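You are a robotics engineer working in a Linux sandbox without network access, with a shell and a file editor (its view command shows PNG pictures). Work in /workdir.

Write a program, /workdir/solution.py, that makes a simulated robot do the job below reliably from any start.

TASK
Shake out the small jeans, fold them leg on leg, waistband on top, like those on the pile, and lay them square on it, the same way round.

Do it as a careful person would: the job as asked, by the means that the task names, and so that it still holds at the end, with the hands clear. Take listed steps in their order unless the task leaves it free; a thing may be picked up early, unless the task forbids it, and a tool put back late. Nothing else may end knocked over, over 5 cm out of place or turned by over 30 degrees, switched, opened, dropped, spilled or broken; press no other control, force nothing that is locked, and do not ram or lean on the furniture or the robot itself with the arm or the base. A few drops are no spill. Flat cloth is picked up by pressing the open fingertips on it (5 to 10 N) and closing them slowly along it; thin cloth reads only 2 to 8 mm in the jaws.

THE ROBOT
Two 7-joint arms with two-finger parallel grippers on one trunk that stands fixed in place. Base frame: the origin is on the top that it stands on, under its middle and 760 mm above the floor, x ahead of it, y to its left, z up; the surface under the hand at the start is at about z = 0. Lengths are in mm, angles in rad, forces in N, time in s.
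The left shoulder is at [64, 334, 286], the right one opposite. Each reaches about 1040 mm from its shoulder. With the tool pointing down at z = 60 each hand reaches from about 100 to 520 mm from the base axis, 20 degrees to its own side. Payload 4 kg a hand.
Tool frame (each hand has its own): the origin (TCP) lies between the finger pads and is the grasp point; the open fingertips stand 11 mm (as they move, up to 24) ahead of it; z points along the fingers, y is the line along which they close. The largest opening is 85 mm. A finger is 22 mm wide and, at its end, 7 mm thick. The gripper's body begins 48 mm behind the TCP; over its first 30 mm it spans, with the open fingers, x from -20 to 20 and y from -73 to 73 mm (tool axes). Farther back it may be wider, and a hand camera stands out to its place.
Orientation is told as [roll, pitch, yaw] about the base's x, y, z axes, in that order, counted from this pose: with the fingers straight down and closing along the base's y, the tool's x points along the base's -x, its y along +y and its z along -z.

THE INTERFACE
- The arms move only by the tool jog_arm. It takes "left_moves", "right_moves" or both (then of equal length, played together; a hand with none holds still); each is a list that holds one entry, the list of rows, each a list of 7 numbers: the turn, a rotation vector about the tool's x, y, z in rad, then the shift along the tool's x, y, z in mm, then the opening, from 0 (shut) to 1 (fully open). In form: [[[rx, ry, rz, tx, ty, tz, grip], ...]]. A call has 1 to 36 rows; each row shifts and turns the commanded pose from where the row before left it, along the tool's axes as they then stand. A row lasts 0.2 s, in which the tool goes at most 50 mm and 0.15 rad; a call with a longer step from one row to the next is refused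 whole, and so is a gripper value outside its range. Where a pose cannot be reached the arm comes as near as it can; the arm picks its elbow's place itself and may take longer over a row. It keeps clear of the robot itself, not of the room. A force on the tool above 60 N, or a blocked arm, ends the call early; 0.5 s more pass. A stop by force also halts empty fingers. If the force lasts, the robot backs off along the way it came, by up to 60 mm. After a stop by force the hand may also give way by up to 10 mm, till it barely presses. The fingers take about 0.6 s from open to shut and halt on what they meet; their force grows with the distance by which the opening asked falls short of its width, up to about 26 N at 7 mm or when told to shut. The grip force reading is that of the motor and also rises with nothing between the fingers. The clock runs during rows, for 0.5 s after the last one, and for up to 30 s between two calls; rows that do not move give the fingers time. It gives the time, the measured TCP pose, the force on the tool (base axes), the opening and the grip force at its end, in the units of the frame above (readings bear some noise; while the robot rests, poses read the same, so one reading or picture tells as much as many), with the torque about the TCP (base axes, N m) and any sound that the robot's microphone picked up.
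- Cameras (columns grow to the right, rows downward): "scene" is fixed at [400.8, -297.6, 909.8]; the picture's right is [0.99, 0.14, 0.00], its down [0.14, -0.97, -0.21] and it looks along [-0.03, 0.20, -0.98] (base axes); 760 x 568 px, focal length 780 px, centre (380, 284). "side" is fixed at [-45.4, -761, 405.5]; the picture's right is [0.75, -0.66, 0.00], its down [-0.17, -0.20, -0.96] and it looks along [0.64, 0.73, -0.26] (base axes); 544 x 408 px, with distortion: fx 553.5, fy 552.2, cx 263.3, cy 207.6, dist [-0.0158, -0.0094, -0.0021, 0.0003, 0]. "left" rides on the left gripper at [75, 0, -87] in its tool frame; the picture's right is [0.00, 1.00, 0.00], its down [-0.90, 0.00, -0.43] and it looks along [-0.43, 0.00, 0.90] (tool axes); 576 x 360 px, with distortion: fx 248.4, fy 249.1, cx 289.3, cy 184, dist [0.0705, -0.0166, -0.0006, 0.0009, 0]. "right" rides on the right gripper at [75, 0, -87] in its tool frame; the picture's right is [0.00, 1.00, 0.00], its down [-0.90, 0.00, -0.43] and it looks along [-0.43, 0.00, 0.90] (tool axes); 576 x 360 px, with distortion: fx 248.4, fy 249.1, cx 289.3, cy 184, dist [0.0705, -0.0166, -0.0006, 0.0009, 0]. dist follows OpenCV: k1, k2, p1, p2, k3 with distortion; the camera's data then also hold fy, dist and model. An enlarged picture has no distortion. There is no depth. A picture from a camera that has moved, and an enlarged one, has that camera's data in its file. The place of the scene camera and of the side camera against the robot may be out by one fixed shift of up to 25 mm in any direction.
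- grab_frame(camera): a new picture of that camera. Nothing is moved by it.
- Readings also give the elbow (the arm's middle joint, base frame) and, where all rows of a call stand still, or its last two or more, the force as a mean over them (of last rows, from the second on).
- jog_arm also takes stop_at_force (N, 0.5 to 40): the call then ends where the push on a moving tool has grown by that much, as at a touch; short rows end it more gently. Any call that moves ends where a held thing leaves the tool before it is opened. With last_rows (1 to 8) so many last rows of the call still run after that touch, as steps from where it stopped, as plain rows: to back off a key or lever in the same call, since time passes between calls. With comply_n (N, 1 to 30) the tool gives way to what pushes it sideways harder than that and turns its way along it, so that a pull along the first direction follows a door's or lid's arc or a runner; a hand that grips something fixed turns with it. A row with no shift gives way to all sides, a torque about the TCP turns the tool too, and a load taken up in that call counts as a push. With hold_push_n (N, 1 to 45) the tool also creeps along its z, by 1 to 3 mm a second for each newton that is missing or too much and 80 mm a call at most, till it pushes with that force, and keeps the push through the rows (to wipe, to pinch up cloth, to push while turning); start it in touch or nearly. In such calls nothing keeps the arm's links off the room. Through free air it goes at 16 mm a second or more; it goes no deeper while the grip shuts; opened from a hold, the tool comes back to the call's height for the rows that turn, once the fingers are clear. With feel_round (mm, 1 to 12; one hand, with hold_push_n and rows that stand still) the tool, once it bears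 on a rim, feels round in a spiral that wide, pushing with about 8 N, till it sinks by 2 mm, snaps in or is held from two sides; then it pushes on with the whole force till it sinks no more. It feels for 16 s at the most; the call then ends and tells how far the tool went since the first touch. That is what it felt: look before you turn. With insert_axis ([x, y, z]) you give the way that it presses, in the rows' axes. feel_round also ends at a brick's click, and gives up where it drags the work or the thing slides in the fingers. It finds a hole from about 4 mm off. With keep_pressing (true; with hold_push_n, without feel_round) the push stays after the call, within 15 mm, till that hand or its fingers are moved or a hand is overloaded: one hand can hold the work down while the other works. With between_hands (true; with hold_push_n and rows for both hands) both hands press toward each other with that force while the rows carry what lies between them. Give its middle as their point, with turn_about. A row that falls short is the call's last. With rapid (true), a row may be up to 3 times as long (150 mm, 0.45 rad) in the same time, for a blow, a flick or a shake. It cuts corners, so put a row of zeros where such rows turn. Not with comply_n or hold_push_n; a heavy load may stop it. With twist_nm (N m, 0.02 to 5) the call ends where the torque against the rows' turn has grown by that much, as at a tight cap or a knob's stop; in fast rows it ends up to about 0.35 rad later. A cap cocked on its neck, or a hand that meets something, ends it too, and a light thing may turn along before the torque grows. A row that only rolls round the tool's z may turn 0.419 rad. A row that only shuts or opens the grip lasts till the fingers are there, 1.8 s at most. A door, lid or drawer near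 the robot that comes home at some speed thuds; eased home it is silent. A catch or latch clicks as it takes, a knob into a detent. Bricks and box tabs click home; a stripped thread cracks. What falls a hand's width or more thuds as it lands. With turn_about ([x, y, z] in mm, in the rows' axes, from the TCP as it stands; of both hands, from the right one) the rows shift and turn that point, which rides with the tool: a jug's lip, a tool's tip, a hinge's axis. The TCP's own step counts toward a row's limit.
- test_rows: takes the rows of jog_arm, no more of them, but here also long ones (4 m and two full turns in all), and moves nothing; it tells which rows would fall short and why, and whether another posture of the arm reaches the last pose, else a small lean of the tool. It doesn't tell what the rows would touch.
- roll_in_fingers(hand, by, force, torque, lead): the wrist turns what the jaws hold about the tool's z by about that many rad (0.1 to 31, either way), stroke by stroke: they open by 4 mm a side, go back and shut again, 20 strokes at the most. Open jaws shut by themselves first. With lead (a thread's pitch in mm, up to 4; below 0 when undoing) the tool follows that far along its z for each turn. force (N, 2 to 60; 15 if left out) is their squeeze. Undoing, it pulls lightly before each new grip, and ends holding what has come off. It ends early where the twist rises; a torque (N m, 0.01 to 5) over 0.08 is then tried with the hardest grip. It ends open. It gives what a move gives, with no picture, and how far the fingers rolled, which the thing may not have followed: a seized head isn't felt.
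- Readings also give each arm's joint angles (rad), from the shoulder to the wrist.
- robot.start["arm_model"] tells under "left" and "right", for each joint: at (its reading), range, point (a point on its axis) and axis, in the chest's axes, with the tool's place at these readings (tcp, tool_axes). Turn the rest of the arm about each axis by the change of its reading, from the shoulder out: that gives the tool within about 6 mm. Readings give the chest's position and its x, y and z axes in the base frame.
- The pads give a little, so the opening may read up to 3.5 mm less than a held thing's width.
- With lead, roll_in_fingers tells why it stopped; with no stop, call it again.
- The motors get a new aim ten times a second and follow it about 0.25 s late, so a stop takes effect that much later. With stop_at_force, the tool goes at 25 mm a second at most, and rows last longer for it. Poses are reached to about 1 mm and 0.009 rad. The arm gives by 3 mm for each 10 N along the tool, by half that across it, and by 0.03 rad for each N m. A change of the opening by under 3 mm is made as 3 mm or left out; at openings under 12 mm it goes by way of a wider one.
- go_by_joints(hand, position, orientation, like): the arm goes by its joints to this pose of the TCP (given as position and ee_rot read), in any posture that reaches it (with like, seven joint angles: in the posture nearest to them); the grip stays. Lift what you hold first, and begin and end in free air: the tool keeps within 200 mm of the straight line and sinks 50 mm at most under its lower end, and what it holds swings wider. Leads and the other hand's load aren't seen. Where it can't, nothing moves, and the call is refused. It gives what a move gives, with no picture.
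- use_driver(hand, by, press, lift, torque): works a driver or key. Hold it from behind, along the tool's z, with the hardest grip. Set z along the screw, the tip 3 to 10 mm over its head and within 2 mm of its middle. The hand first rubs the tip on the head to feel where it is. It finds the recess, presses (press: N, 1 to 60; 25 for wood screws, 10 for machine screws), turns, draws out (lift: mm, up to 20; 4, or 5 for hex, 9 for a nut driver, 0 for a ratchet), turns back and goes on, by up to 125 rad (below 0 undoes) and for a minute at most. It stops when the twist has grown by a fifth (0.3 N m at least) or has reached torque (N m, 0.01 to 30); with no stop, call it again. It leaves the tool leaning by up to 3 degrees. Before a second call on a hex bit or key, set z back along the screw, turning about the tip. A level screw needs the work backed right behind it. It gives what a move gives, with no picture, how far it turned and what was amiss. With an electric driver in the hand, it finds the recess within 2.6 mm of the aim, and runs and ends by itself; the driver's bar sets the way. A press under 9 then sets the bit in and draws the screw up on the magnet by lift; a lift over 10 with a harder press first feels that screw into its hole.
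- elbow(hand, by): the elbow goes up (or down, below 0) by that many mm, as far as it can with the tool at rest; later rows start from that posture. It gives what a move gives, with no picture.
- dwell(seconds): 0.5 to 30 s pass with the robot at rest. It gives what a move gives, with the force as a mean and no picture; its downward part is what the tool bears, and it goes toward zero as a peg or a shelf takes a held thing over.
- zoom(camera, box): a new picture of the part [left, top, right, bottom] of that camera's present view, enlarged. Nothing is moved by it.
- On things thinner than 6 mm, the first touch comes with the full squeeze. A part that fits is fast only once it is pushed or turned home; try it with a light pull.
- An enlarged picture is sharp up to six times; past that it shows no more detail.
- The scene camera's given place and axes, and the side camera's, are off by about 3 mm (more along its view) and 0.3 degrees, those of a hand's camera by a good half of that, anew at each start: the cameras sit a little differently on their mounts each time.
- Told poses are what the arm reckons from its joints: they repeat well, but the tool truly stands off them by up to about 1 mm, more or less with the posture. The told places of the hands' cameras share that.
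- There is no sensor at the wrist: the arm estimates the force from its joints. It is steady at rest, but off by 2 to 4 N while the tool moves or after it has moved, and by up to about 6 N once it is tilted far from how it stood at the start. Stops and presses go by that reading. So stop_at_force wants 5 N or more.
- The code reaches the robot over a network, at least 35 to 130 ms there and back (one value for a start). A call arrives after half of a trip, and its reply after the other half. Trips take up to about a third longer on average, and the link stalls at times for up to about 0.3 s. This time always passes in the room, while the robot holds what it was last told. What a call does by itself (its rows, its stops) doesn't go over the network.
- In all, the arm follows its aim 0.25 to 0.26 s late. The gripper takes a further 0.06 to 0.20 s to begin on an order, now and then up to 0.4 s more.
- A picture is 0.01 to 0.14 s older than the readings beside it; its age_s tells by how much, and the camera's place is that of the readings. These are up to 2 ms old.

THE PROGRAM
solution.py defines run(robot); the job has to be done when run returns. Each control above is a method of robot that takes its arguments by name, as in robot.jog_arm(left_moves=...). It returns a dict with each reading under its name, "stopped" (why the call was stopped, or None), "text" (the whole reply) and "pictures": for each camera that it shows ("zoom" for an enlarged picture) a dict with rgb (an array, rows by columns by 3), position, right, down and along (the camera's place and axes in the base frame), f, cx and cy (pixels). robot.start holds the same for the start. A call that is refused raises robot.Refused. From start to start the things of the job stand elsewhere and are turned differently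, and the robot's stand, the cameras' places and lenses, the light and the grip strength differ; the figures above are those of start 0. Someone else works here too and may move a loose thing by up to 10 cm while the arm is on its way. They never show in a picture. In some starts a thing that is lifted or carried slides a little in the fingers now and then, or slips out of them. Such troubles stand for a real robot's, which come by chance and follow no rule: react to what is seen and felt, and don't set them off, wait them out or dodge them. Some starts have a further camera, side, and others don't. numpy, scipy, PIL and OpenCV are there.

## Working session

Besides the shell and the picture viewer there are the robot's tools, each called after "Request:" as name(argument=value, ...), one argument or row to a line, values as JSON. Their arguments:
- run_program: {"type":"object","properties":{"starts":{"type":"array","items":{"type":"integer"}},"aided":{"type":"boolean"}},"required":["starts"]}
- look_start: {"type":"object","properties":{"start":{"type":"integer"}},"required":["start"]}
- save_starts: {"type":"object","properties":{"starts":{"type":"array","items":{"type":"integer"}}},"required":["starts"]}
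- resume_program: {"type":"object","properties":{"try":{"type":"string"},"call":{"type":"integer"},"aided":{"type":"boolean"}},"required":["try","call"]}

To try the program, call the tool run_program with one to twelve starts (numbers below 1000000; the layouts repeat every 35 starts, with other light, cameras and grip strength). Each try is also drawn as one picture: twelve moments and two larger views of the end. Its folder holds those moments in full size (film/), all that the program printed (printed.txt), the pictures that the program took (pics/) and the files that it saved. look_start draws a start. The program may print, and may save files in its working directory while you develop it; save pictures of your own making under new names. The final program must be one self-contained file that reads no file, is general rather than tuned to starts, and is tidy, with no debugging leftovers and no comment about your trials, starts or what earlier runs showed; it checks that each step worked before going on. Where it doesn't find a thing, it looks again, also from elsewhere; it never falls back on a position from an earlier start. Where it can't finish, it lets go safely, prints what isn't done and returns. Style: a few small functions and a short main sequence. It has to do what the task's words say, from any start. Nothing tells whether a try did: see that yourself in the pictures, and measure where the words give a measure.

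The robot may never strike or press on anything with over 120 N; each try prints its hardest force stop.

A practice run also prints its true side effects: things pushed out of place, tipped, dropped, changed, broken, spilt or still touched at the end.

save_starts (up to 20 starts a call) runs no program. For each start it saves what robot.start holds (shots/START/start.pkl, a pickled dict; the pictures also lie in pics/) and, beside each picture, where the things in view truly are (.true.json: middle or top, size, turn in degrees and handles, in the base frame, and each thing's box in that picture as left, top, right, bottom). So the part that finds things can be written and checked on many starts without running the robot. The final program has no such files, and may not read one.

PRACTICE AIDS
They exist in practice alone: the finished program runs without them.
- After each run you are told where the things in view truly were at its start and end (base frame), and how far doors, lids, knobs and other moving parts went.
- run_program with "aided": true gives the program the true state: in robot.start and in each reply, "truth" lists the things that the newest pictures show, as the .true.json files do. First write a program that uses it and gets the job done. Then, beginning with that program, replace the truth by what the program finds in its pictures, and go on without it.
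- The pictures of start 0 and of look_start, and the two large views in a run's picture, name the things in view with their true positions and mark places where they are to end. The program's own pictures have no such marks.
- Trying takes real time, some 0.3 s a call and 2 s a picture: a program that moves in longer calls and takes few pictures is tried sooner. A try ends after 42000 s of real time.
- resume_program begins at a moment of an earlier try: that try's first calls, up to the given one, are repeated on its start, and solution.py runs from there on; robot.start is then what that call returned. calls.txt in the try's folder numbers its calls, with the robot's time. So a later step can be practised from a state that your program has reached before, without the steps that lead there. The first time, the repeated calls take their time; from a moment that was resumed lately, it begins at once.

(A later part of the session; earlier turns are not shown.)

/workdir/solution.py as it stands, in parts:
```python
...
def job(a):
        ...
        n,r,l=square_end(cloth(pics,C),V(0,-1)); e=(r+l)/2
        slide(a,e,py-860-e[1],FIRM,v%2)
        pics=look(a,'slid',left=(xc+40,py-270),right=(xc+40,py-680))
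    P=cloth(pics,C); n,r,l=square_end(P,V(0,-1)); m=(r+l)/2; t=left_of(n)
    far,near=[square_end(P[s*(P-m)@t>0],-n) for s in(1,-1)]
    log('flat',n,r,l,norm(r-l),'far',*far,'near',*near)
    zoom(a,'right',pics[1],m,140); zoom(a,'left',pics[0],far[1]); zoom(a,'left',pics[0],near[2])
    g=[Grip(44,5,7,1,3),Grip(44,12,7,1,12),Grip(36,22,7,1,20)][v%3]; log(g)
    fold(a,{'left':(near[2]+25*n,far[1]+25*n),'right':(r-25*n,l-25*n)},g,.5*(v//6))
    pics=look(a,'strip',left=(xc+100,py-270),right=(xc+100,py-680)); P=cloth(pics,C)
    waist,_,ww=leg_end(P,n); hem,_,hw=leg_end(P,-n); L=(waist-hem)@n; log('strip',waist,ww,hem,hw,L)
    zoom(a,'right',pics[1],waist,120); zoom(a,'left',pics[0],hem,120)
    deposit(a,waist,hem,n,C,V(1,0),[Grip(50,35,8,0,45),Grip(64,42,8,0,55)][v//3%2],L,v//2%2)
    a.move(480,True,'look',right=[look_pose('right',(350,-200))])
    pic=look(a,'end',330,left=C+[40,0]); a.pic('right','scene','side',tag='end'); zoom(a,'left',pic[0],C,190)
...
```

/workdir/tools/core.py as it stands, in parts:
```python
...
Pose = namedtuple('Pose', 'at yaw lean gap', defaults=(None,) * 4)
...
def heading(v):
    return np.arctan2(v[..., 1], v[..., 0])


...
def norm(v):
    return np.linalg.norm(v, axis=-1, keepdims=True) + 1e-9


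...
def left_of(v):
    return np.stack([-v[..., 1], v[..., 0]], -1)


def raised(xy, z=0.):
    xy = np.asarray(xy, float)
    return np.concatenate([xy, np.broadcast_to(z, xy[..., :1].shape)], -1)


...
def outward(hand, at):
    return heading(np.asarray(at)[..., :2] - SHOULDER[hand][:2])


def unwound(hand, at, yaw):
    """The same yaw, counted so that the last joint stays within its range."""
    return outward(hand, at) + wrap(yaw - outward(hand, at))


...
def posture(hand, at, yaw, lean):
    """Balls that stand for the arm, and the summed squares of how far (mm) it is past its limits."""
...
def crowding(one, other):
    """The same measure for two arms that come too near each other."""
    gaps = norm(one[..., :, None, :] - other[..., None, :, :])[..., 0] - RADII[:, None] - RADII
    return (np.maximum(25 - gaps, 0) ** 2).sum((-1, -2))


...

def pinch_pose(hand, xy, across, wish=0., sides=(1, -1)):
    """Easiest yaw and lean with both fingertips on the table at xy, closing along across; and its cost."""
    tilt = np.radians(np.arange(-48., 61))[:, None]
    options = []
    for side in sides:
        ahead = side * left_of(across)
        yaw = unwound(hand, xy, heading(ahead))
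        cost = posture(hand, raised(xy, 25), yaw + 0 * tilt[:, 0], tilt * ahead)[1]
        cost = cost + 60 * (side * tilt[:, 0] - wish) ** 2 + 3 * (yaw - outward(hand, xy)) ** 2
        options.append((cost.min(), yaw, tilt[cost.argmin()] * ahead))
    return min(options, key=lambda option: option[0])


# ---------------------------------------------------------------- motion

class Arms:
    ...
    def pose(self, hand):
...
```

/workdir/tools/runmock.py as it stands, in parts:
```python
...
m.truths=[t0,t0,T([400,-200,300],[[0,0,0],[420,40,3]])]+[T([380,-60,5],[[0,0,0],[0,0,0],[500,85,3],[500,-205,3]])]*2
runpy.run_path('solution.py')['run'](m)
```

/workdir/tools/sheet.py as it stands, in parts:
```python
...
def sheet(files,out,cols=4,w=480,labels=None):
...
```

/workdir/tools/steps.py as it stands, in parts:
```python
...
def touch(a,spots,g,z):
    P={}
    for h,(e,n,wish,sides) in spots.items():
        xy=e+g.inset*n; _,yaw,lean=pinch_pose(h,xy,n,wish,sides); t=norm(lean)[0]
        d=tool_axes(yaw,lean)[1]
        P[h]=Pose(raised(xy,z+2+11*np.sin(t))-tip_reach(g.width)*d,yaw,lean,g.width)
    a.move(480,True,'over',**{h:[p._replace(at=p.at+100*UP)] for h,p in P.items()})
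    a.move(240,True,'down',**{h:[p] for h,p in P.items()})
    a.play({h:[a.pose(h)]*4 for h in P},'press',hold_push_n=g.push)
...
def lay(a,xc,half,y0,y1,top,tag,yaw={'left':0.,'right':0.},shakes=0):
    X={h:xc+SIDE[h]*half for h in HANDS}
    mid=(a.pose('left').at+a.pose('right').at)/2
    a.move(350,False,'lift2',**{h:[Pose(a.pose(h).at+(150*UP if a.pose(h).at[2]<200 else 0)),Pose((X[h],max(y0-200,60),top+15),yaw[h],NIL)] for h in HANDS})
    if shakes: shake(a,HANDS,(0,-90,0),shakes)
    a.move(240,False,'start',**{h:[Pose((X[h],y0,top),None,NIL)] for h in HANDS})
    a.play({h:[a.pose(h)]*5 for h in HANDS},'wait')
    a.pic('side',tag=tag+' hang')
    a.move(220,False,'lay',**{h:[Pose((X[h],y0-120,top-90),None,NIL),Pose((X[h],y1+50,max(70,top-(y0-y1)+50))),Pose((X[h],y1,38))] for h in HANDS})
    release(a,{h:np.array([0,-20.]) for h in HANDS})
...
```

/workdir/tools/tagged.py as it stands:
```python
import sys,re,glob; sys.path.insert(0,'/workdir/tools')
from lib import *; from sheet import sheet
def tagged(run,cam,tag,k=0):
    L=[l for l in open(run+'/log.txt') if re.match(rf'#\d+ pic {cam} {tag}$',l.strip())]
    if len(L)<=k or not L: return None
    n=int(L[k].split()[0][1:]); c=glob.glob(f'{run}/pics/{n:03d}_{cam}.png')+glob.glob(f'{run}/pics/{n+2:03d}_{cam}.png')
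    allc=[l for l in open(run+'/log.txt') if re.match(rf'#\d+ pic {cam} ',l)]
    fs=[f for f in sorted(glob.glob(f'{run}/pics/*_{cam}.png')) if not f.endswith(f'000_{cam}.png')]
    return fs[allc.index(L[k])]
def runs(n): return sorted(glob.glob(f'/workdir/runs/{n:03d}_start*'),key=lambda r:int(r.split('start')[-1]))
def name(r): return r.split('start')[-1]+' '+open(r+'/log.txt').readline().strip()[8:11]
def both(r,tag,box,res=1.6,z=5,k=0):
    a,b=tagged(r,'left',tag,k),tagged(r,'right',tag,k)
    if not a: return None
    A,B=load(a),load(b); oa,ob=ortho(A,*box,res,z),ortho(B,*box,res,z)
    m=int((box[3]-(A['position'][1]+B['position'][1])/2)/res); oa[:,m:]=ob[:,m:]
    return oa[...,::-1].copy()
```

```bash
cd /workdir; python3 - <<'E'
s=open('tools/core.py').read()
old=s[s.index("def pinch_pose"):s.index("# ---------------------------------------------------------------- motion")]
new='''def pinch_poses(spots):
    """Easiest poses with both fingertips on the table. spots: hand -> (place, line of closing)."""
    tilt, side = (grid.reshape(-1, 1) for grid in np.meshgrid(np.radians(np.arange(-48., 61, 3)), (1, -1)))
    poses, balls, cost = {}, [], 0
    for hand, (xy, across) in spots.items():
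        ahead = side * left_of(across)
        yaw, lean = unwound(hand, xy, heading(ahead)), tilt * ahead
        arm, bad = posture(hand, raised(xy, np.array([25, 125])[:, None, None] + 0 * tilt[None])
                           if False else np.array([[raised(xy, 25)], [raised(xy, 125)]]), yaw, lean)
        cost = np.add.outer(cost, bad.sum(0) + 60 * tilt[:, 0] ** 2 + 20 * (yaw - outward(hand, xy)) ** 2)
        poses[hand] = [Pose(xy, *pair) for pair in zip(yaw, lean)]
        balls.append(arm[0])
    if len(spots) == 2:
        cost = cost + 2 * crowding(balls[0][:, None], balls[1])
    return {hand: poses[hand][n] for hand, n in zip(spots, np.unravel_index(cost.argmin(), cost.shape))}


'''
new=new.replace('''raised(xy, np.array([25, 125])[:, None, None] + 0 * tilt[None])
                           if False else ''','')
s=s.replace(old,new)
open('tools/core.py','w').write(s)
s=open('tools/steps.py').read()
s=s.replace('''    for h,(e,n,wish,sides) in spots.items():
        xy=e+g.inset*n; _,yaw,lean=pinch_pose(h,xy,n,wish,sides); t=norm(lean)[0]
''','''    for h,(xy,yaw,lean,_) in pinch_poses({h:(s[0]+g.inset*s[1],s[1]) for h,s in spots.items()}).items():
        t=norm(lean)[0]
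''')
open('tools/steps.py','w').write(s)
E
for s in 3 2 21 0 12 23 30 25; do python3 tools/dry1.py $s 2>&1 | grep -vE '^ +(File|~|a\.|lay|raise|dep|fold)|elbow' | cut -c1-250 | tail -12; done;  python3 tools/dry1.py 3 v | cut -c1-200
```

```text
==== 3 [275. 414.]
[] 112.35000000000001 3.3826050758361816
==== 2 [425. 464.]
[] 113.35000000000002 3.4702694416046143
==== 21 [275. 314.]
#1 [43.7/1] over s14 l:[550,60,127] w50.0 F[0,0,0] L[0,0] q[0.7,0.8,0.4,1.4,-0.3,1.1,-0.6] r:[380,110,127] w50.0 F[0,0,0] L[0,0] q[0.6,0.8,-0.6,1.4,0.5,1.1,-1.0] 
[] 111.95 3.4053823947906494
==== 0 [325. 164.]
#3 [42.4/1] over s19 l:[561,-89,128] w50.0 F[0,0,0] L[-3,-1] q[0.8,1.0,0.3,0.8,-0.3,1.4,-0.8] r:[390,-40,127] w50.0 F[0,0,0] L[0,0] q[0.2,0.7,-0.9,1.8,0.6,1.0,-1.0] 
[] 118.85 3.0036373138427734
==== 12 [425.  64.]
#2 [37.6/2] lay s33 l:[505,-480,38] w4 F[0,0,0] L[23,-39] q[1.1,1.4,-0.0,0.6,0.1,0.4,0.8] r:[235,-480,38] w4 F[0,0,0] L[-5,9] q[-0.6,0.5,0.2,2.4,-0.3,0.4,1.1] 
#3 [43.6/2] over s22 l:[545,-194,128] w50.0 F[0,0,0] L[46,13] q[1.4,1.1,0.5,1.0,0.5,1.0,-1.7] r:[403,-136,129] w50.0 F[0,0,0] L[-40,-12] q[0.3,1.0,-0.4,1.2,0.1,1.7,-0.3] 
#4 [44.8/2] down s21 l:[545,-194,28] w50.0 F[0,0,0] L[46,13] q[1.3,1.2,0.4,1.0,0.6,0.9,-1.8] r:[403,-136,29] w50.0 F[0,0,0] L[-40,-12] q[0.3,1.1,-0.2,1.2,0.1,1.5,-0.3] 
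[] 121.25 5.01258659362793
==== 23 [225. 164.]
[] 118.44999999999997 2.6250109672546387
==== 30 [475. 114.]
#1 [42.2/1] over s12 l:[560,-140,127] w50.0 F[0,0,0] L[0,0] q[0.8,1.1,0.3,0.6,-0.3,1.4,-0.9] r:[389,-90,128] w50.0 F[0,0,0] L[3,1] q[0.1,0.6,-0.7,1.9,0.6,0.8,-0.9] 
[] 119.24999999999999 2.787907600402832
==== 25 [475. 214.]
#2 [43.1/2] over s18 l:[561,-39,128] w50.0 F[0,0,0] L[-3,-1] q[0.7,0.9,0.3,1.0,-0.3,1.3,-0.7] r:[390,10,127] w50.0 F[0,0,0] L[0,0] q[0.3,0.8,-0.9,1.7,0.7,1.0,-1.1] 
[] 119.25 4.118683338165283
==== 3 [275. 414.]
#1 [3.0/0] swing s0 l:[313,371,400] w85.1 F[0,0,0] L[21,3] q[-0.2,-0.4,0.0,1.9,-0.0,1.3,0.0] r:[425,-174,316] w85.1 F[0,0,0] L[0,0] q[-0.2,0.3,-0.8,1.6,0.2,1.4,2.5] 
#2 [6.0/0] swing s0 l:[313,371,400] w85.1 F[0,0,0] L[21,3] q[-0.2,-0.4,0.0,1.9,-0.0,1.3,0.0] r:[359,-123,400] w85.1 F[0,0,0] L[21,14] q[0.6,-0.2,0.0,1.8,-0.0,1.1,0.0] 
#3 [7.3/0] over s0 l:[313,371,400] w85.1 F[0,0,0] L[21,3] q[-0.2,-0.4,0.0,1.9,-0.0,1.3,0.0] r:[464,-181,127] w50.0 F[0,0,0] L[0,0] q[0.4,0.5,0.1,1.8,-0.1,0.8,-0.3] 
#4 [8.5/0] down s0 l:[313,371,400] w85.1 F[0,0,0] L[21,3] q[-0.2,-0.4,0.0,1.9,-0.0,1.3,0.0] r:[464,-181,27] w50.0 F[0,0,0] L[0,0] q[0.4,0.7,0.1,1.9,-0.1,0.5,-0.3] 
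#5 [9.8/0] press s0 l:[313,371,400] w85.1 F[0,0,0] L[21,3] q[-0.2,-0.4,0.0,1.9,-0.0,1.3,0.0] r:[464,-181,27] w50.0 F[0,0,0] L[0,0] q[0.4,0.7,0.1,1.9,-0.1,0.5,-0.3] 
#6 [12.4/0] close s0 l:[313,371,400] w85.1 F[0,0,0] L[21,3] q[-0.2,-0.4,0.0,1.9,-0.0,1.3,0.0] r:[464,-181,30] w4 F[0,0,0] L[0,0] q[0.4,0.7,0.0,1.9,-0.1,0.5,-0.3] 
#7 [15.8/0] lift s1 l:[325,330,400] w85.0 F[0,0,0] L[23,1] q[-0.1,-0.4,-0.1,1.9,-0.0,1.2,0.0] r:[400,60,1060] w4 F[0,0,0] L[73,84] q[0.5,0.1,-0.5,0.6,0.2,0.5,-0.1] 
#8 [16.9/0] wait s0 l:[325,330,400] w85.0 F[0,0,0] L[23,1] q[-0.1,-0.4,-0.1,1.9,-0.0,1.2,0.0] r:[400,60,1060] w4 F[0,0,0] L[73,84] q[0.6,0.1,-0.3,0.6,0.1,0.5,-0.0] 
#9 [20.6/0] tail s6 l:[357,139,400] w85.0 F[0,0,0] L[22,-7] q[0.3,-0.2,-0.3,1.8,0.1,1.1,-0.1] r:[400,-300,790] w4 F[0,0,0] L[55,-14] q[0.1,-0.1,-0.4,0.7,0.6,1.7,-0.2] 
#10 [22.0/0] over s1 l:[500,5,127] w50.0 F[0,0,0] L[0,0] q[0.5,0.7,-0.2,1.4,0.2,1.0,-0.8] r:[400,-300,790] w4 F[0,0,0] L[55,-14] q[0.1,-0.1,-0.4,0.7,0.6,1.7,-0.2] 
#11 [23.1/0] down s1 l:[500,5,27] w50.0 F[0,0,0] L[0,0] q[0.6,0.9,-0.1,1.5,0.1,0.8,-0.7] r:[400,-300,790] w4 F[0,0,0] L[55,-14] q[0.1,-0.1,-0.4,0.7,0.6,1.7,-0.2] 
#12 [24.5/0] press s0 l:[500,5,27] w50.0 F[0,0,0] L[0,0] q[0.6,0.9,-0.1,1.5,0.1,0.8,-0.7] r:[400,-300,790] w4 F[0,0,0] L[55,-14] q[0.1,-0.1,-0.4,0.7,0.6,1.7,-0.2] 
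#13 [27.1/0] close s0 l:[500,5,30] w4 F[0,0,0] L[0,0] q[0.6,0.9,-0.1,1.5,0.1,0.8,-0.7] r:[400,-300,790] w4 F[0,0,0] L[55,-14] q[0.1,-0.1,-0.4,0.7,0.6,1.7,-0.2] 
#14 [30.2/1] lift2 s1 l:[495,109,750] w4 F[0,0,0] L[43,-28] q[0.3,0.1,-0.1,0.6,-0.1,1.5,1.5] r:[225,109,750] w4 F[0,0,0] L[34,40] q[1.2,0.1,-0.6,0.6,0.7,1.7,-1.3] 
#15 [31.8/1] start s1 l:[495,309,735] w4 F[0,0,0] L[42,-24] q[-0.3,0.1,0.1,0.6,-0.7,1.8,2.0] r:[225,309,735] w4 F[0,0,0] L[28,58] q[1.3,0.3,-0.3,0.6,0.5,1.1,-1.5] 
#16 [33.3/1] wait s0 l:[495,309,735] w4 F[0,0,0] L[42,-24] q[-0.3,0.1,0.1,0.6,-0.7,1.8,1.9] r:[225,309,735] w4 F[0,0,0] L[28,58] q[1.4,0.3,-0.1,0.6,0.4,1.1,-1.4] 
#17 [38.3/1] lay s0 l:[495,-356,38] w4 F[0,0,0] L[13,-17] q[1.0,1.2,-0.0,0.6,0.0,0.9,0.9] r:[225,-356,38] w4 F[0,0,0] L[-18,9] q[-0.0,0.6,0.3,2.4,-0.4,0.5,0.8] 
#18 [39.0/1] open s0 l:[495,-356,38] w45.0 F[0,0,0] L[13,-17] q[1.0,1.2,-0.0,0.6,0.0,0.9,0.9] r:[225,-356,38] w45.0 F[0,0,0] L[-18,9] q[-0.0,0.6,0.3,2.4,-0.4,0.5,0.7] 
#19 [40.2/1] off s0 l:[495,-376,138] w45.0 F[0,0,0] L[16,-22] q[1.0,1.1,-0.0,0.6,0.0,0.9,0.9] r:[225,-376,138] w45.0 F[0,0,0] L[-18,9] q[-0.0,0.3,0.4,2.3,-0.1,0.9,0.5] 
#20 [42.1/1] look s0 l:[332,193,400] w85.0 F[0,0,0] L[23,-11] q[0.9,-0.4,0.3,1.9,0.2,1.1,-0.2] r:[326,-241,400] w85.0 F[0,0,0] L[24,8] q[0.1,-0.4,-0.1,1.9,-0.1,1.2,0.1] 
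#21 [43.9/1] over s8 l:[550,160,127] w50.0 F[0,0,0] L[0,0] q[0.6,0.7,0.4,1.5,-0.3,1.0,-0.3] r:[380,210,127] w50.0 F[0,0,0] L[0,0] q[0.8,1.0,-0.5,1.0,0.5,1.3,-1.0] 
#22 [45.0/1] down s0 l:[550,160,27] w50.0 F[0,0,0] L[0,0] q[0.5,0.8,0.3,1.6,-0.3,0.8,-0.4] r:[380,210,27] w50.0 F[0,0,0] L[0,0] q[0.9,1.1,-0.4,1.1,0.4,1.1,-1.0] 
#23 [46.4/1] press s0 l:[550,160,27] w50.0 F[0,0,0] L[0,0] q[0.5,0.8,0.2,1.6,-0.2,0.7,-0.4] r:[380,210,27] w50.0 F[0,0,0] L[0,0] q[0.9,1.1,-0.3,1.1,0.3,1.0,-0.9] 
#24 [48.9/1] close s0 l:[550,160,30] w4 F[0,0,0] L[0,0] q[0.4,0.8,0.1,1.6,-0.1,0.7,-0.5] r:[380,210,30] w4 F[0,0,0] L[0,0] q[1.0,1.0,-0.1,1.1,0.1,1.0,-0.8] 
#25 [51.7/1] lift2 s1 l:[482,180,760] w4 F[0,0,0] L[46,-22] q[0.2,0.0,0.0,0.6,-0.2,1.6,-0.3] r:[298,180,760] w4 F[0,0,0] L[26,53] q[1.1,0.2,-0.0,0.6,0.0,1.3,-1.1] 
#26 [54.6/1] shake s0 l:[482,180,760] w4 F[0,0,0] L[46,-22] q[0.1,0.0,-0.1,0.6,-0.2,1.6,-0.3] r:[298,180,760] w4 F[0,0,0] L[26,53] q[1.0,0.2,-0.2,0.6,0.1,1.3,-1.2] 
#27 [56.2/1] start s1 l:[482,380,745] w4 F[0,0,0] L[47,-17] q[-0.4,0.1,0.2,0.6,-0.7,1.8,0.2] r:[298,380,745] w4 F[0,0,0] L[30,69] q[1.3,0.4,-0.1,0.6,0.2,0.8,-1.3] 
#28 [57.7/1] wait s0 l:[482,380,745] w4 F[0,0,0] L[47,-17] q[-0.5,0.1,0.1,0.6,-0.7,1.8,0.2] r:[298,380,745] w4 F[0,0,0] L[30,69] q[1.3,0.4,-0.0,0.6,0.2,0.8,-1.3] 
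#29 [63.2/1] lay s1 l:[482,-416,38] w4 F[0,0,0] L[13,-28] q[1.0,1.3,-0.0,0.6,-0.0,0.7,-1.0] r:[298,-416,38] w4 F[0,0,0] L[-4,9] q[-0.3,0.5,0.2,2.4,-0.5,0.4,0.9] 
#30 [64.0/1] open s0 l:[482,-416,38] w45.0 F[0,0,0] L[13,-28] q[1.0,1.3,-0.0,0.6,-0.0,0.7,-1.0] r:[298,-416,38] w45.0 F[0,0,0] L[-4,9] q[-0.3,0.5,0.2,2.4,-0.5,0.4,0.9] 
#31 [65.2/2] off s0 l:[482,-436,138] w45.0 F[0,0,0] L[16,-33] q[1.0,1.2,-0.0,0.6,-0.0,0.7,-1.0] r:[298,-436,138] w45.0 F[0,0,0] L[-4,9] q[-0.3,0.3,0.3,2.2,-0.2,0.8,0.7] 
#32 [67.3/2] look s0 l:[332,193,400] w85.0 F[0,0,0] L[23,-11] q[0.7,-0.4,0.1,1.9,0.1,1.1,-0.1] r:[327,-284,400] w85.0 F[0,0,0] L[24,4] q[-0.2,-0.4,-0.2,1.9,-0.2,1.2,0.2] 
#33 [69.3/2] over s0 l:[203,214,130] w44.0 F[0,0,0] L[0,27] q[1.0,0.4,-0.1,2.3,0.3,1.0,0.2] r:[272,-433,130] w44.0 F[0,0,0] L[0,18] q[-0.6,0.3,0.2,2.3,-0.4,0.8,-0.5] 
#34 [70.4/2] down s0 l:[203,214,30] w44.0 F[0,0,0] L[0,27] q[1.0,0.7,-0.0,2.4,0.4,0.6,0.1] r:[272,-433,30] w44.0 F[0,0,0] L[0,18] q[-0.7,0.6,0.0,2.4,-0.6,0.5,-0.3] 
#35 [71.8/2] press s0 l:[203,214,30] w44.0 F[0,0,0] L[0,27] q[1.0,0.7,-0.0,2.4,0.4,0.6,0.1] r:[272,-433,30] w44.0 F[0,0,0] L[0,18] q[-0.7,0.6,0.0,2.4,-0.6,0.5,-0.3] 
#36 [74.1/2] close s0 l:[222,214,32] w4 F[0,0,0] L[0,27] q[1.0,0.7,-0.0,2.3,0.4,0.6,0.1] r:[291,-433,32] w4 F[0,0,0] L[0,18] q[-0.7,0.6,0.0,2.3,-0.5,0.5,-0.3] 
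#37 [77.7/2] fold s0 l:[577,224,44] w4 F[0,0,0] L[-16,11] q[0.3,1.0,-0.0,1.1,0.1,1.3,1.2] r:[508,-426,44] w4 F[0,0,0] L[-16,8] q[-0.2,0.9,0.1,1.5,-0.1,1.1,-1.2] 
#38 [78.4/2] open s0 l:[577,224,44] w45.0 F[0,0,0] L[-16,11] q[0.3,1.0,-0.0,1.1,0.1,1.3,1.3] r:[508,-426,44] w45.0 F[0,0,0] L[-16,8] q[-0.2,0.9,0.1,1.5,-0.1,1.1,-1.2] 
#39 [79.6/2] off s0 l:[622,224,144] w45.0 F[0,0,0] L[-16,11] q[0.2,1.0,-0.0,0.7,0.1,1.7,1.3] r:[553,-426,144] w45.0 F[0,0,0] L[-16,8] q[-0.2,0.8,0.1,1.2,-0.1,1.5,-1.3] 
#40 [81.5/2] look s0 l:[389,188,400] w85.0 F[0,0,0] L[23,-10] q[0.4,-0.2,0.0,1.8,-0.0,1.1,0.0] r:[381,-282,400] w85.0 F[0,0,0] L[25,4] q[-0.2,-0.3,-0.2,1.9,-0.1,1.1,0.1] 
#41 [82.9/2] over s0 l:[524,214,131] w50.0 F[0,0,0] L[0,0] q[0.3,0.6,0.1,1.7,-0.1,0.9,-0.2] r:[460,-416,131] w50.0 F[0,0,0] L[0,0] q[-0.2,0.5,-0.0,1.9,0.0,0.8,0.2] 
#42 [84.0/2] down s0 l:[524,214,31] w50.0 F[0,0,0] L[0,0] q[0.3,0.8,0.1,1.7,-0.1,0.6,-0.2] r:[460,-416,31] w50.0 F[0,0,0] L[0,0] q[-0.2,0.7,-0.0,2.0,0.0,0.5,0.2] 
#43 [85.4/2] press s0 l:[524,214,31] w50.0 F[0,0,0] L[0,0] q[0.3,0.8,0.1,1.7,-0.1,0.6,-0.2] r:[460,-416,31] w50.0 F[0,0,0] L[0,0] q[-0.2,0.7,-0.0,2.0,0.0,0.5,0.2] 
#44 [87.9/2] close s0 l:[524,214,34] w4 F[0,0,0] L[0,0] q[0.3,0.8,0.0,1.7,-0.0,0.7,-0.2] r:[460,-416,34] w4 F[0,0,0] L[0,0] q[-0.2,0.7,-0.0,2.0,0.0,0.5,0.2] 
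#45 [90.5/2] raise s0 l:[492,27,337] w4 F[0,0,0] L[0,0] q[0.6,0.5,0.0,1.0,-0.0,1.6,-0.6] r:[492,-250,440] w4 F[0,0,0] L[0,0] q[0.2,0.3,-0.0,1.0,0.0,1.8,-0.2] 
#46 [93.8/3] carry s1 l:[147,434,312] w4 F[0,0,0] L[0,0] q[0.0,-0.5,0.4,2.2,0.2,1.5,-1.3] r:[424,413,415] w4 F[0,0,0] L[20,40] q[1.1,0.8,-0.1,0.6,0.1,0.9,0.4] 
#47 [95.3/3] wait s0 l:[147,434,312] w4 F[0,0,0] L[0,0] q[-0.0,-0.5,0.4,2.2,0.2,1.5,-1.2] r:[424,413,415] w4 F[0,0,0] L[20,40] q[1.1,0.8,-0.1,0.6,0.1,0.9,0.4] 
#48 [97.1/3] lower s0 l:[150,434,188] w4 F[0,0,0] L[-5,-6] q[-0.2,-0.2,0.6,2.4,0.1,1.0,-0.9] r:[450,413,286] w4 F[0,0,0] L[20,40] q[1.1,0.8,-0.1,0.9,0.0,0.6,0.5] 
#49 [98.6/3] hem in s0 l:[253,448,105] w4 F[0,0,0] L[-5,-6] q[-0.3,0.3,0.3,2.4,-0.2,0.6,-0.8] r:[450,413,286] w4 F[0,0,0] L[20,40] q[1.1,0.8,-0.1,0.9,0.0,0.6,0.5] 
#50 [99.4/3] open s0 l:[253,448,105] w45.0 F[0,0,0] L[-5,-6] q[-0.4,0.3,0.3,2.4,-0.2,0.6,-0.8] r:[450,413,286] w4 F[0,0,0] L[20,40] q[1.1,0.8,-0.1,0.9,0.0,0.6,0.5] 
#51 [100.5/3] off s0 l:[263,448,205] w45.0 F[0,0,0] L[-5,-6] q[-0.4,0.1,0.2,2.2,-0.1,1.0,-0.9] r:[450,413,286] w4 F[0,0,0] L[20,40] q[1.1,0.8,-0.1,0.9,0.0,0.6,0.5] 
#52 [101.9/3] away s0 l:[324,570,480] w85.0 F[0,0,0] L[3,2] q[-0.5,0.1,0.3,1.2,-0.0,1.8,0.0] r:[450,413,286] w4 F[0,0,0] L[20,40] q[1.1,0.8,-0.1,0.9,0.0,0.6,0.5] 
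#53 [104.8/3] waist over s0 l:[324,570,480] w85.0 F[0,0,0] L[3,2] q[-0.5,0.1,0.3,1.2,-0.0,1.8,0.0] r:[188,387,118] w4 F[0,0,0] L[6,31] q[1.4,0.8,0.0,1.4,0.0,0.4,0.2] 
#54 [105.6/3] put s0 l:[324,570,480] w85.0 F[0,0,0] L[3,2] q[-0.5,0.1,0.3,1.2,-0.0,1.8,0.0] r:[188,387,108] w4 F[0,0,0] L[6,30] q[1.4,0.9,-0.0,1.4,0.0,0.4,0.2] 
#55 [106.8/3] press s0 l:[324,570,480] w85.0 F[0,0,0] L[3,2] q[-0.5,0.1,0.3,1.2,-0.0,1.8,0.0] r:[188,387,108] w4 F[0,0,0] L[6,30] q[1.4,0.9,-0.0,1.4,0.0,0.4,0.2] 
#56 [108.1/3] iron s0 l:[324,570,480] w85.0 F[0,0,0] L[3,2] q[-0.5,0.1,0.3,1.2,-0.0,1.8,0.0] r:[156,387,102] w65.0 F[0,0,0] L[6,30] q[1.5,0.9,0.0,1.4,0.0,0.4,0.1] 
#57 [109.2/3] off s3 l:[324,570,480] w85.0 F[0,0,0] L[3,2] q[-0.5,0.1,0.3,1.2,-0.0,1.8,0.0] r:[156,387,202] w65.0 F[0,0,0] L[-7,28] q[1.2,0.8,-0.2,1.2,-0.1,0.7,0.3] 
#58 [111.2/3] look s0 l:[324,570,480] w85.0 F[0,0,0] L[3,2] q[-0.5,0.1,0.3,1.2,-0.0,1.8,0.0] r:[286,-228,400] w85.0 F[0,0,0] L[18,8] q[1.0,-0.5,0.3,1.9,0.2,1.3,-0.3] 
#59 [112.4/3] look s0 l:[277,402,330] w85.0 F[0,0,0] L[15,5] q[-0.4,-0.4,-0.0,2.1,-0.0,1.2,0.1] r:[286,-228,400] w85.0 F[0,0,0] L[18,8] q[1.0,-0.5,0.3,1.9,0.2,1.3,-0.3] 
[] 112.35000000000001 3.41296124458313
```

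```bash
cd /workdir; python3 - <<'E'
s=open('tools/steps.py').read()
s=s.replace("    mid=(a.pose('left').at+a.pose('right').at)/2\n","    yaw={h:yaw[h]+np.round(a.pose(h).yaw/np.pi)*np.pi for h in HANDS}\n")
open('tools/steps.py','w').write(s)
s=open('solution.py').read()
s=s.replace("g,.5*(v//6))","g,.8*(v//6))")
open('solution.py','w').write(s)
E
python3 tools/dry1.py 7 | tail -3 | cut -c1-200
```

```text
#2 [32.5/1] elbow right 57 s0 l:[505,59,735] w4 F[0,0,0] L[43,-27] q[0.5,0.1,-0.1,0.6,-0.0,1.5,1.4] r:[235,59,735] w4 F[0,0,0] L[35,32] q[-1.2,-0.5,-0.6,0.6,-1.3,2.0,-0.6] 
#3 [42.4/2] over s19 l:[561,-89,128] w50.0 F[0,0,0] L[-3,-1] q[0.8,1.0,0.3,0.8,-0.3,1.4,-0.8] r:[390,-40,127] w50.0 F[0,0,0] L[0,0] q[0.2,0.7,-0.8,1.8,0.6,1.0,-1.0] 
[] 118.85 5.6921141147613525
```

Request:
run_program(
  starts=[3,10,13,2,5,8,20,21,0,7,23,25],
  aided=true,
)

```text
start 3: the program ran to its end; ended at 173 s after 81 calls; force stops 1, the hardest at 82 N; side effects: kid jeans is still touched; picture: runs/009_start3/film.png
truly, at the start (base frame, mm): small blue jeans middle [449.0, -60.0, 27.0], its own corners (two of the hem, then the upper outer ends) [[464.0, -216.0, 19.0], [515.0, -113.0, 24.0], [519.0, 15.0, 10.0], [452.0, -82.0, 6.0]], the middle of its top edge [443.0, -19.0, 2.0], 26% lying open; folded small jeans middle [275.0, 414.0, 40.0], turned 91.0 degrees; folded small jeans middle [281.0, 418.0, 13.0], turned 89.0 degrees
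truly, at the end (base frame, mm): small blue jeans middle [393.0, 423.0, 167.0], its own corners (two of the hem, then the upper outer ends) [[473.0, 296.0, 8.0], [253.0, 470.0, 56.0], [410.0, 439.0, 392.0], [383.0, 422.0, 200.0]], the middle of its top edge [390.0, 476.0, 272.0], 19% lying open; folded small jeans middle [275.0, 414.0, 40.0], turned 91.0 degrees; folded small jeans middle [281.0, 418.0, 13.0], turned 89.0 degrees

start 10: the program ran to its end; ended at 148 s after 59 calls; force stops 0; side effects: kid jeans is still touched; picture: runs/009_start10/film.png
truly, at the start (base frame, mm): small blue jeans middle [456.0, -16.0, 27.0], its own corners (two of the hem, then the upper outer ends) [[489.0, -169.0, 19.0], [528.0, -62.0, 24.0], [518.0, 66.0, 10.0], [462.0, -37.0, 6.0]], the middle of its top edge [446.0, 24.0, 2.0], 26% lying open; folded small jeans middle [275.0, 414.0, 40.0], turned 91.0 degrees; folded small jeans middle [281.0, 418.0, 13.0], turned 89.0 degrees
truly, at the end (base frame, mm): small blue jeans middle [444.0, -223.0, 16.0], its own corners (two of the hem, then the upper outer ends) [[336.0, -18.0, 7.0], [495.0, 134.0, 2.0], [555.0, -435.0, 24.0], [403.0, -380.0, 24.0]], the middle of its top edge [448.0, -382.0, 15.0], 45% lying open; folded small jeans middle [275.0, 414.0, 40.0], turned 91.0 degrees; folded small jeans middle [281.0, 418.0, 13.0], turned 89.0 degrees

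start 13: the program ran to its end; ended at 191 s after 96 calls; force stops 0; side effects: kid jeans is still touched; picture: runs/009_start13/film.png
truly, at the start (base frame, mm): small blue jeans middle [518.0, -37.0, 27.0], its own corners (two of the hem, then the upper outer ends) [[486.0, -190.0, 19.0], [565.0, -107.0, 24.0], [607.0, 13.0, 10.0], [514.0, -59.0, 6.0]], the middle of its top edge [525.0, 4.0, 2.0], 26% lying open; folded small jeans middle [325.0, 414.0, 40.0], turned 91.0 degrees; folded small jeans middle [331.0, 418.0, 13.0], turned 89.0 degrees
truly, at the end (base frame, mm): small blue jeans middle [383.0, 366.0, 51.0], its own corners (two of the hem, then the upper outer ends) [[342.0, 483.0, 80.0], [499.0, 152.0, 4.0], [425.0, 338.0, 91.0], [212.0, 440.0, 105.0]], the middle of its top edge [295.0, 363.0, 96.0], 39% lying open; folded small jeans middle [325.0, 414.0, 40.0], turned 91.0 degrees; folded small jeans middle [331.0, 418.0, 13.0], turned 89.0 degrees

start 2: the program ran to its end; ended at 118 s after 47 calls; force stops 0; side effects: none; picture: runs/009_start2/film.png
truly, at the start (base frame, mm): small blue jeans middle [599.0, 26.0, 27.0], its own corners (two of the hem, then the upper outer ends) [[600.0, -130.0, 19.0], [660.0, -33.0, 24.0], [676.0, 94.0, 10.0], [600.0, 4.0, 6.0]], the middle of its top edge [597.0, 68.0, 2.0], 26% lying open; folded small jeans middle [425.0, 464.0, 40.0], turned 91.0 degrees; folded small jeans middle [431.0, 468.0, 13.0], turned 89.0 degrees
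truly, at the end (base frame, mm): small blue jeans middle [403.0, -66.0, 8.0], its own corners (two of the hem, then the upper outer ends) [[281.0, 305.0, 8.0], [489.0, 187.0, 4.0], [505.0, -431.0, 10.0], [299.0, -391.0, 23.0]], the middle of its top edge [412.0, -404.0, 21.0], 75% lying open

start 5: the program ran to its end; ended at 162 s after 78 calls; force stops 0; side effects: kid jeans is still touched; picture: runs/009_start5/film.png
truly, at the start (base frame, mm): small blue jeans middle [558.0, -97.0, 27.0], its own corners (two of the hem, then the upper outer ends) [[548.0, -252.0, 19.0], [614.0, -160.0, 24.0], [640.0, -35.0, 10.0], [558.0, -119.0, 6.0]], the middle of its top edge [560.0, -55.0, 2.0], 26% lying open; folded small jeans middle [375.0, 364.0, 40.0], turned 91.0 degrees; folded small jeans middle [381.0, 368.0, 13.0], turned 89.0 degrees
truly, at the end (base frame, mm): small blue jeans middle [531.0, 301.0, 156.0], its own corners (two of the hem, then the upper outer ends) [[440.0, 366.0, 137.0], [518.0, 7.0, 10.0], [505.0, 466.0, 149.0], [501.0, 396.0, 393.0]], the middle of its top edge [496.0, 428.0, 267.0], 21% lying open; folded small jeans middle [375.0, 364.0, 40.0], turned 91.0 degrees; folded small jeans middle [381.0, 368.0, 13.0], turned 89.0 degrees

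start 8: the program ran to its end; ended at 110 s after 47 calls; force stops 0; side effects: none; picture: runs/009_start8/film.png
truly, at the start (base frame, mm): small blue jeans middle [522.0, 4.0, 27.0], its own corners (two of the hem, then the upper outer ends) [[545.0, -151.0, 20.0], [591.0, -46.0, 24.0], [590.0, 82.0, 10.0], [527.0, -18.0, 6.0]], the middle of its top edge [515.0, 45.0, 2.0], 26% lying open; folded small jeans middle [325.0, 464.0, 40.0], turned 91.0 degrees; folded small jeans middle [332.0, 468.0, 13.0], turned 89.0 degrees
truly, at the end (base frame, mm): small blue jeans middle [378.0, -156.0, 10.0], its own corners (two of the hem, then the upper outer ends) [[248.0, 42.0, 2.0], [465.0, 78.0, 2.0], [575.0, -407.0, 11.0], [360.0, -308.0, 36.0]], the middle of its top edge [465.0, -345.0, 10.0], 68% lying open; folded small jeans middle [325.0, 464.0, 40.0], turned 91.0 degrees

start 20: the program ran to its end; ended at 142 s after 72 calls; force stops 0; side effects: kid jeans is still touched; picture: runs/009_start20/film.png
truly, at the start (base frame, mm): small blue jeans middle [533.0, -56.0, 27.0], its own corners (two of the hem, then the upper outer ends) [[560.0, -209.0, 19.0], [603.0, -104.0, 24.0], [598.0, 24.0, 10.0], [538.0, -77.0, 6.0]], the middle of its top edge [525.0, -15.0, 2.0], 26% lying open; folded small jeans middle [325.0, 364.0, 40.0], turned 91.0 degrees; folded small jeans middle [331.0, 368.0, 13.0], turned 89.0 degrees
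truly, at the end (base frame, mm): small blue jeans middle [504.0, -189.0, 10.0], its own corners (two of the hem, then the upper outer ends) [[521.0, 124.0, 26.0], [552.0, 103.0, 2.0], [559.0, -476.0, 20.0], [541.0, -456.0, 7.0]], the middle of its top edge [432.0, -450.0, 7.0], 43% lying open; folded small jeans middle [325.0, 364.0, 40.0], turned 91.0 degrees; folded small jeans middle [331.0, 368.0, 13.0], turned 89.0 degrees

start 21: the program ran to its end; ended at 156 s after 79 calls; force stops 0; side effects: kid jeans is still touched; picture: runs/009_start21/film.png
truly, at the start (base frame, mm): small blue jeans middle [454.0, -111.0, 27.0], its own corners (two of the hem, then the upper outer ends) [[493.0, -262.0, 19.0], [527.0, -154.0, 24.0], [512.0, -26.0, 10.0], [460.0, -132.0, 6.0]], the middle of its top edge [442.0, -71.0, 2.0], 26% lying open; folded small jeans middle [275.0, 314.0, 40.0], turned 91.0 degrees
truly, at the end (base frame, mm): small blue jeans middle [301.0, 334.0, 144.0], its own corners (two of the hem, then the upper outer ends) [[135.0, 366.0, 261.0], [115.0, 347.0, 241.0], [456.0, 360.0, 327.0], [432.0, 319.0, 328.0]], the middle of its top edge [474.0, 282.0, 293.0], 26% lying open; folded small jeans middle [275.0, 314.0, 40.0], turned 91.0 degrees; folded small jeans middle [282.0, 318.0, 13.0], turned 89.0 degrees

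start 0: the program ran to its end; ended at 214 s after 111 calls; force stops 0; side effects: none; picture: runs/009_start0/film.png
truly, at the start (base frame, mm): small blue jeans middle [517.0, -310.0, 27.0], its own corners (two of the hem, then the upper outer ends) [[517.0, -466.0, 19.0], [577.0, -370.0, 24.0], [595.0, -243.0, 10.0], [518.0, -332.0, 6.0]], the middle of its top edge [516.0, -269.0, 2.0], 26% lying open; folded small jeans middle [325.0, 164.0, 40.0], turned 91.0 degrees; folded small jeans middle [332.0, 168.0, 13.0], turned 89.0 degrees
truly, at the end (base frame, mm): small blue jeans middle [317.0, 180.0, 73.0], its own corners (two of the hem, then the upper outer ends) [[339.0, 229.0, 90.0], [309.0, 221.0, 86.0], [269.0, 204.0, 113.0], [249.0, 183.0, 131.0]], the middle of its top edge [288.0, 111.0, 90.0], 22% lying open; folded small jeans middle [325.0, 164.0, 40.0], turned 91.0 degrees; folded small jeans middle [332.0, 168.0, 13.0], turned 89.0 degrees

start 7: the program ran to its end; ended at 191 s after 106 calls; force stops 0; side effects: none; picture: runs/009_start7/film.png
truly, at the start (base frame, mm): small blue jeans middle [612.0, -302.0, 27.0], its own corners (two of the hem, then the upper outer ends) [[623.0, -457.0, 19.0], [676.0, -356.0, 24.0], [684.0, -228.0, 10.0], [615.0, -323.0, 6.0]], the middle of its top edge [608.0, -260.0, 2.0], 26% lying open; folded small jeans middle [425.0, 164.0, 40.0], turned 91.0 degrees; folded small jeans middle [432.0, 168.0, 13.0], turned 89.0 degrees
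truly, at the end (base frame, mm): small blue jeans middle [466.0, 129.0, 52.0], its own corners (two of the hem, then the upper outer ends) [[408.0, 228.0, 92.0], [563.0, -166.0, 2.0], [304.0, 193.0, 109.0], [288.0, 172.0, 83.0]], the middle of its top edge [306.0, 82.0, 93.0], 40% lying open; folded small jeans middle [425.0, 164.0, 40.0], turned 91.0 degrees; folded small jeans middle [432.0, 168.0, 13.0], turned 89.0 degrees

start 23: the program ran to its end; ended at 134 s after 66 calls; force stops 0; side effects: kid jeans is still touched; picture: runs/009_start23/film.png
truly, at the start (base frame, mm): small blue jeans middle [376.0, -286.0, 27.0], its own corners (two of the hem, then the upper outer ends) [[387.0, -441.0, 19.0], [440.0, -341.0, 24.0], [448.0, -213.0, 10.0], [378.0, -307.0, 6.0]], the middle of its top edge [372.0, -244.0, 2.0], 26% lying open; folded small jeans middle [225.0, 164.0, 40.0], turned 91.0 degrees
truly, at the end (base frame, mm): small blue jeans middle [417.0, -540.0, 14.0], its own corners (two of the hem, then the upper outer ends) [[131.0, -487.0, 9.0], [561.0, -526.0, 17.0], [599.0, -504.0, 5.0], [529.0, -726.0, 14.0]], the middle of its top edge [563.0, -607.0, 5.0], 45% lying open

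start 25: the program ran to its end; ended at 124 s after 54 calls; force stops 0; side effects: none; picture: runs/009_start25/film.png
truly, at the start (base frame, mm): small blue jeans middle [644.0, -233.0, 27.0], its own corners (two of the hem, then the upper outer ends) [[657.0, -388.0, 19.0], [709.0, -287.0, 24.0], [716.0, -159.0, 10.0], [647.0, -254.0, 6.0]], the middle of its top edge [639.0, -191.0, 2.0], 26% lying open; folded small jeans middle [475.0, 214.0, 40.0], turned 91.0 degrees; folded small jeans middle [482.0, 218.0, 13.0], turned 89.0 degrees
truly, at the end (base frame, mm): small blue jeans middle [411.0, -295.0, 10.0], its own corners (two of the hem, then the upper outer ends) [[258.0, 83.0, 9.0], [606.0, -41.0, 11.0], [499.0, -435.0, 49.0], [327.0, -487.0, 49.0]], the middle of its top edge [401.0, -407.0, 34.0], 72% lying open; folded small jeans middle [475.0, 214.0, 40.0], turned 91.0 degrees; folded small jeans middle [482.0, 218.0, 13.0], turned 89.0 degrees
```

```bash
cd /workdir; for r in runs/009_*; do echo "== $r $(head -1 $r/log.txt)"; grep -E "^(waist|flat|strip|tail|refused)" $r/log.txt | cut -c1-200; grep -E "Trouble|Error|Refused" $r/log.txt | tail -1 | cut -c1-200;  done
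cat > /tmp/v.py <<'E'
import sys; sys.path.insert(0,'/workdir/tools')
from tagged import *
PC={3:(275,414),10:(275,414),13:(325,414),2:(425,464),5:(375,364),8:(325,464),20:(325,364),21:(275,314),0:(325,164),7:(425,164),23:(225,164),25:(475,214)}
tag=sys.argv[1]; ims=[];labs=[]
for r in runs(9):
    px,py=PC[int(r.split('start')[1])]
    im=both(r,tag,(110,700,py-920,py-20),2)
    if im is not None: ims.append(im); labs.append(name(r))
sheet(ims,sys.argv[2],3,450,labs)
E
python3 /tmp/v.py open viz/a.png; python3 /tmp/v.py flat viz/b.png
```

```text
== runs/009_start0 variant 9
tail [428.5,-120.4] [-0.4,0.9] 104.6
waist [-0.4,0.9] [440.0,-30.0] [214.0,-138.0] 250.5
flat [0.0,-1.0] [274.0,-660.0] [524.0,-668.0] [250.1] far [-0.0,1.0] [494.0,36.0] [426.0,38.0] near [0.1,1.0] [386.0,34.0] [288.0,38.0]
strip [462.8,-677.4] 141.1 [459.3,38.6] 134.2 716.1
== runs/009_start10 variant 8
tail [503.7,51.2] [0.2,1.0] 124.8
waist [-0.1,1.0] [588.0,126.0] [288.0,120.0] 300.1
flat [-0.1,-1.0] [200.0,-410.0] [544.0,-462.0] [347.9] far [0.2,1.0] [534.0,136.0] [462.0,150.0] near [-0.2,1.0] [280.0,66.0] [192.0,50.0]
core.Trouble: stopped in row 11 (left hand): the held thing left the tool; the commanded pose is now the measured one
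== runs/009_start13 variant 7
tail [408.9,-40.6] [-0.4,0.9] 80.9
waist [-0.3,1.0] [474.0,270.0] [232.0,184.0] 256.8
flat [-0.1,-1.0] [266.0,-458.0] [528.0,-464.0] [262.1] far [-0.4,0.9] [490.0,236.0] [446.0,220.0] near [0.1,1.0] [444.0,220.0] [284.0,244.0]
strip [464.2,-478.4] 142.4 [446.9,251.5] 110.9 726.9
core.Trouble: a pose is out of reach
== runs/009_start2 variant 3
tail [412.2,-8.1] [-0.3,1.0] 118.4
waist [0.0,1.0] [534.0,318.0] [312.0,332.0] 222.4
core.Trouble: stopped in row 7 (right hand): the arm was blocked (upper arm on something outside); the commanded pose is now the measured one
== runs/009_start20 variant 1
tail [405.8,-15.1] [-0.2,1.0] 90.1
waist [-0.4,0.9] [468.0,154.0] [242.0,50.0] 248.8
flat [-0.1,-1.0] [262.0,-460.0] [544.0,-500.0] [284.8] far [-0.0,1.0] [542.0,154.0] [470.0,152.0] near [0.0,1.0] [468.0,152.0] [298.0,158.0]
strip [492.5,-508.5] 148.3 [521.2,171.2] 111.2 679.0
core.Trouble: stopped in row 3 (right hand): the held thing left the tool; the commanded pose is now the measured one
== runs/009_start21 variant 4
tail [413.0,-22.6] [-0.4,0.9] 109.9
waist [-0.3,0.9] [446.0,126.0] [208.0,42.0] 252.4
flat [-0.1,-1.0] [274.0,-552.0] [492.0,-566.0] [218.4] far [-0.2,1.0] [542.0,126.0] [478.0,116.0] near [0.1,1.0] [478.0,118.0] [264.0,162.0]
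strip [477.7,-586.2] 126.7 [506.7,130.5] 111.8 713.8
core.Trouble: a pose is out of reach
== runs/009_start23 variant 10
tail [475.2,-0.0] [0.0,1.0] 94.0
waist [-0.4,0.9] [370.0,-74.0] [112.0,-202.0] 288.0
flat [-0.3,-0.9] [234.0,-626.0] [484.0,-722.0] [267.8] far [0.6,0.8] [586.0,-504.0] [460.0,-406.0] near [0.9,0.3] [422.0,-150.0] [384.0,-2.0]
core.Trouble: no clear way for the arms (off 67)
== runs/009_start25 variant 11
tail [481.7,37.6] [-0.0,1.0] 114.4
waist [0.6,0.8] [524.0,-112.0] [356.0,16.0] 211.2
core.Trouble: stopped in row 4 (right hand): the held thing left the tool; the commanded pose is now the measured one
== runs/009_start3 variant 0
tail [525.2,34.7] [0.2,1.0] 125.1
waist [0.0,1.0] [542.0,86.0] [274.0,104.0] 268.6
flat [-0.3,-1.0] [216.0,-390.0] [490.0,-494.0] [293.1] far [0.9,0.4] [528.0,-148.0] [496.0,-2.0] near [0.3,0.9] [494.0,-2.0] [240.0,86.0]
strip [494.8,-504.1] 152.0 [432.0,5.2] 122.9 465.0
core.Trouble: stopped in row 4 (left hand): the force on the tool passed its limit at 82 N (the readings are from after the stop); the commanded pose is now the measured one
== runs/009_start5 variant 5
tail [503.4,39.8] [0.1,1.0] 119.9
waist [-0.4,0.9] [420.0,156.0] [236.0,54.0] 210.4
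flat [-0.2,-1.0] [262.0,-438.0] [494.0,-516.0] [244.8] far [0.7,0.7] [592.0,-300.0] [436.0,-150.0] near [0.2,1.0] [444.0,194.0] [374.0,208.0]
strip [469.6,-544.2] 132.1 [221.2,-113.6] 105.4 380.9
core.Trouble: no clear way for the arms (lower 160)
== runs/009_start7 variant 6
tail [421.2,-117.4] [-0.6,0.8] 105.0
waist [0.1,1.0] [584.0,-10.0] [336.0,22.0] 250.1
flat [-0.1,-1.0] [280.0,-672.0] [524.0,-710.0] [246.9] far [-0.7,0.7] [542.0,10.0] [494.0,-38.0] near [0.1,1.0] [494.0,-34.0] [328.0,32.0]
strip [487.8,-713.8] 131.9 [507.6,11.3] 120.4 720.8
== runs/009_start8 variant 2
tail [401.9,-63.7] [-0.5,0.9] 136.6
waist [-0.1,1.0] [536.0,136.0] [216.0,126.0] 320.2
core.Trouble: stopped in row 8 (right hand): the arm was blocked (upper arm on something outside); the commanded pose is now the measured one
```

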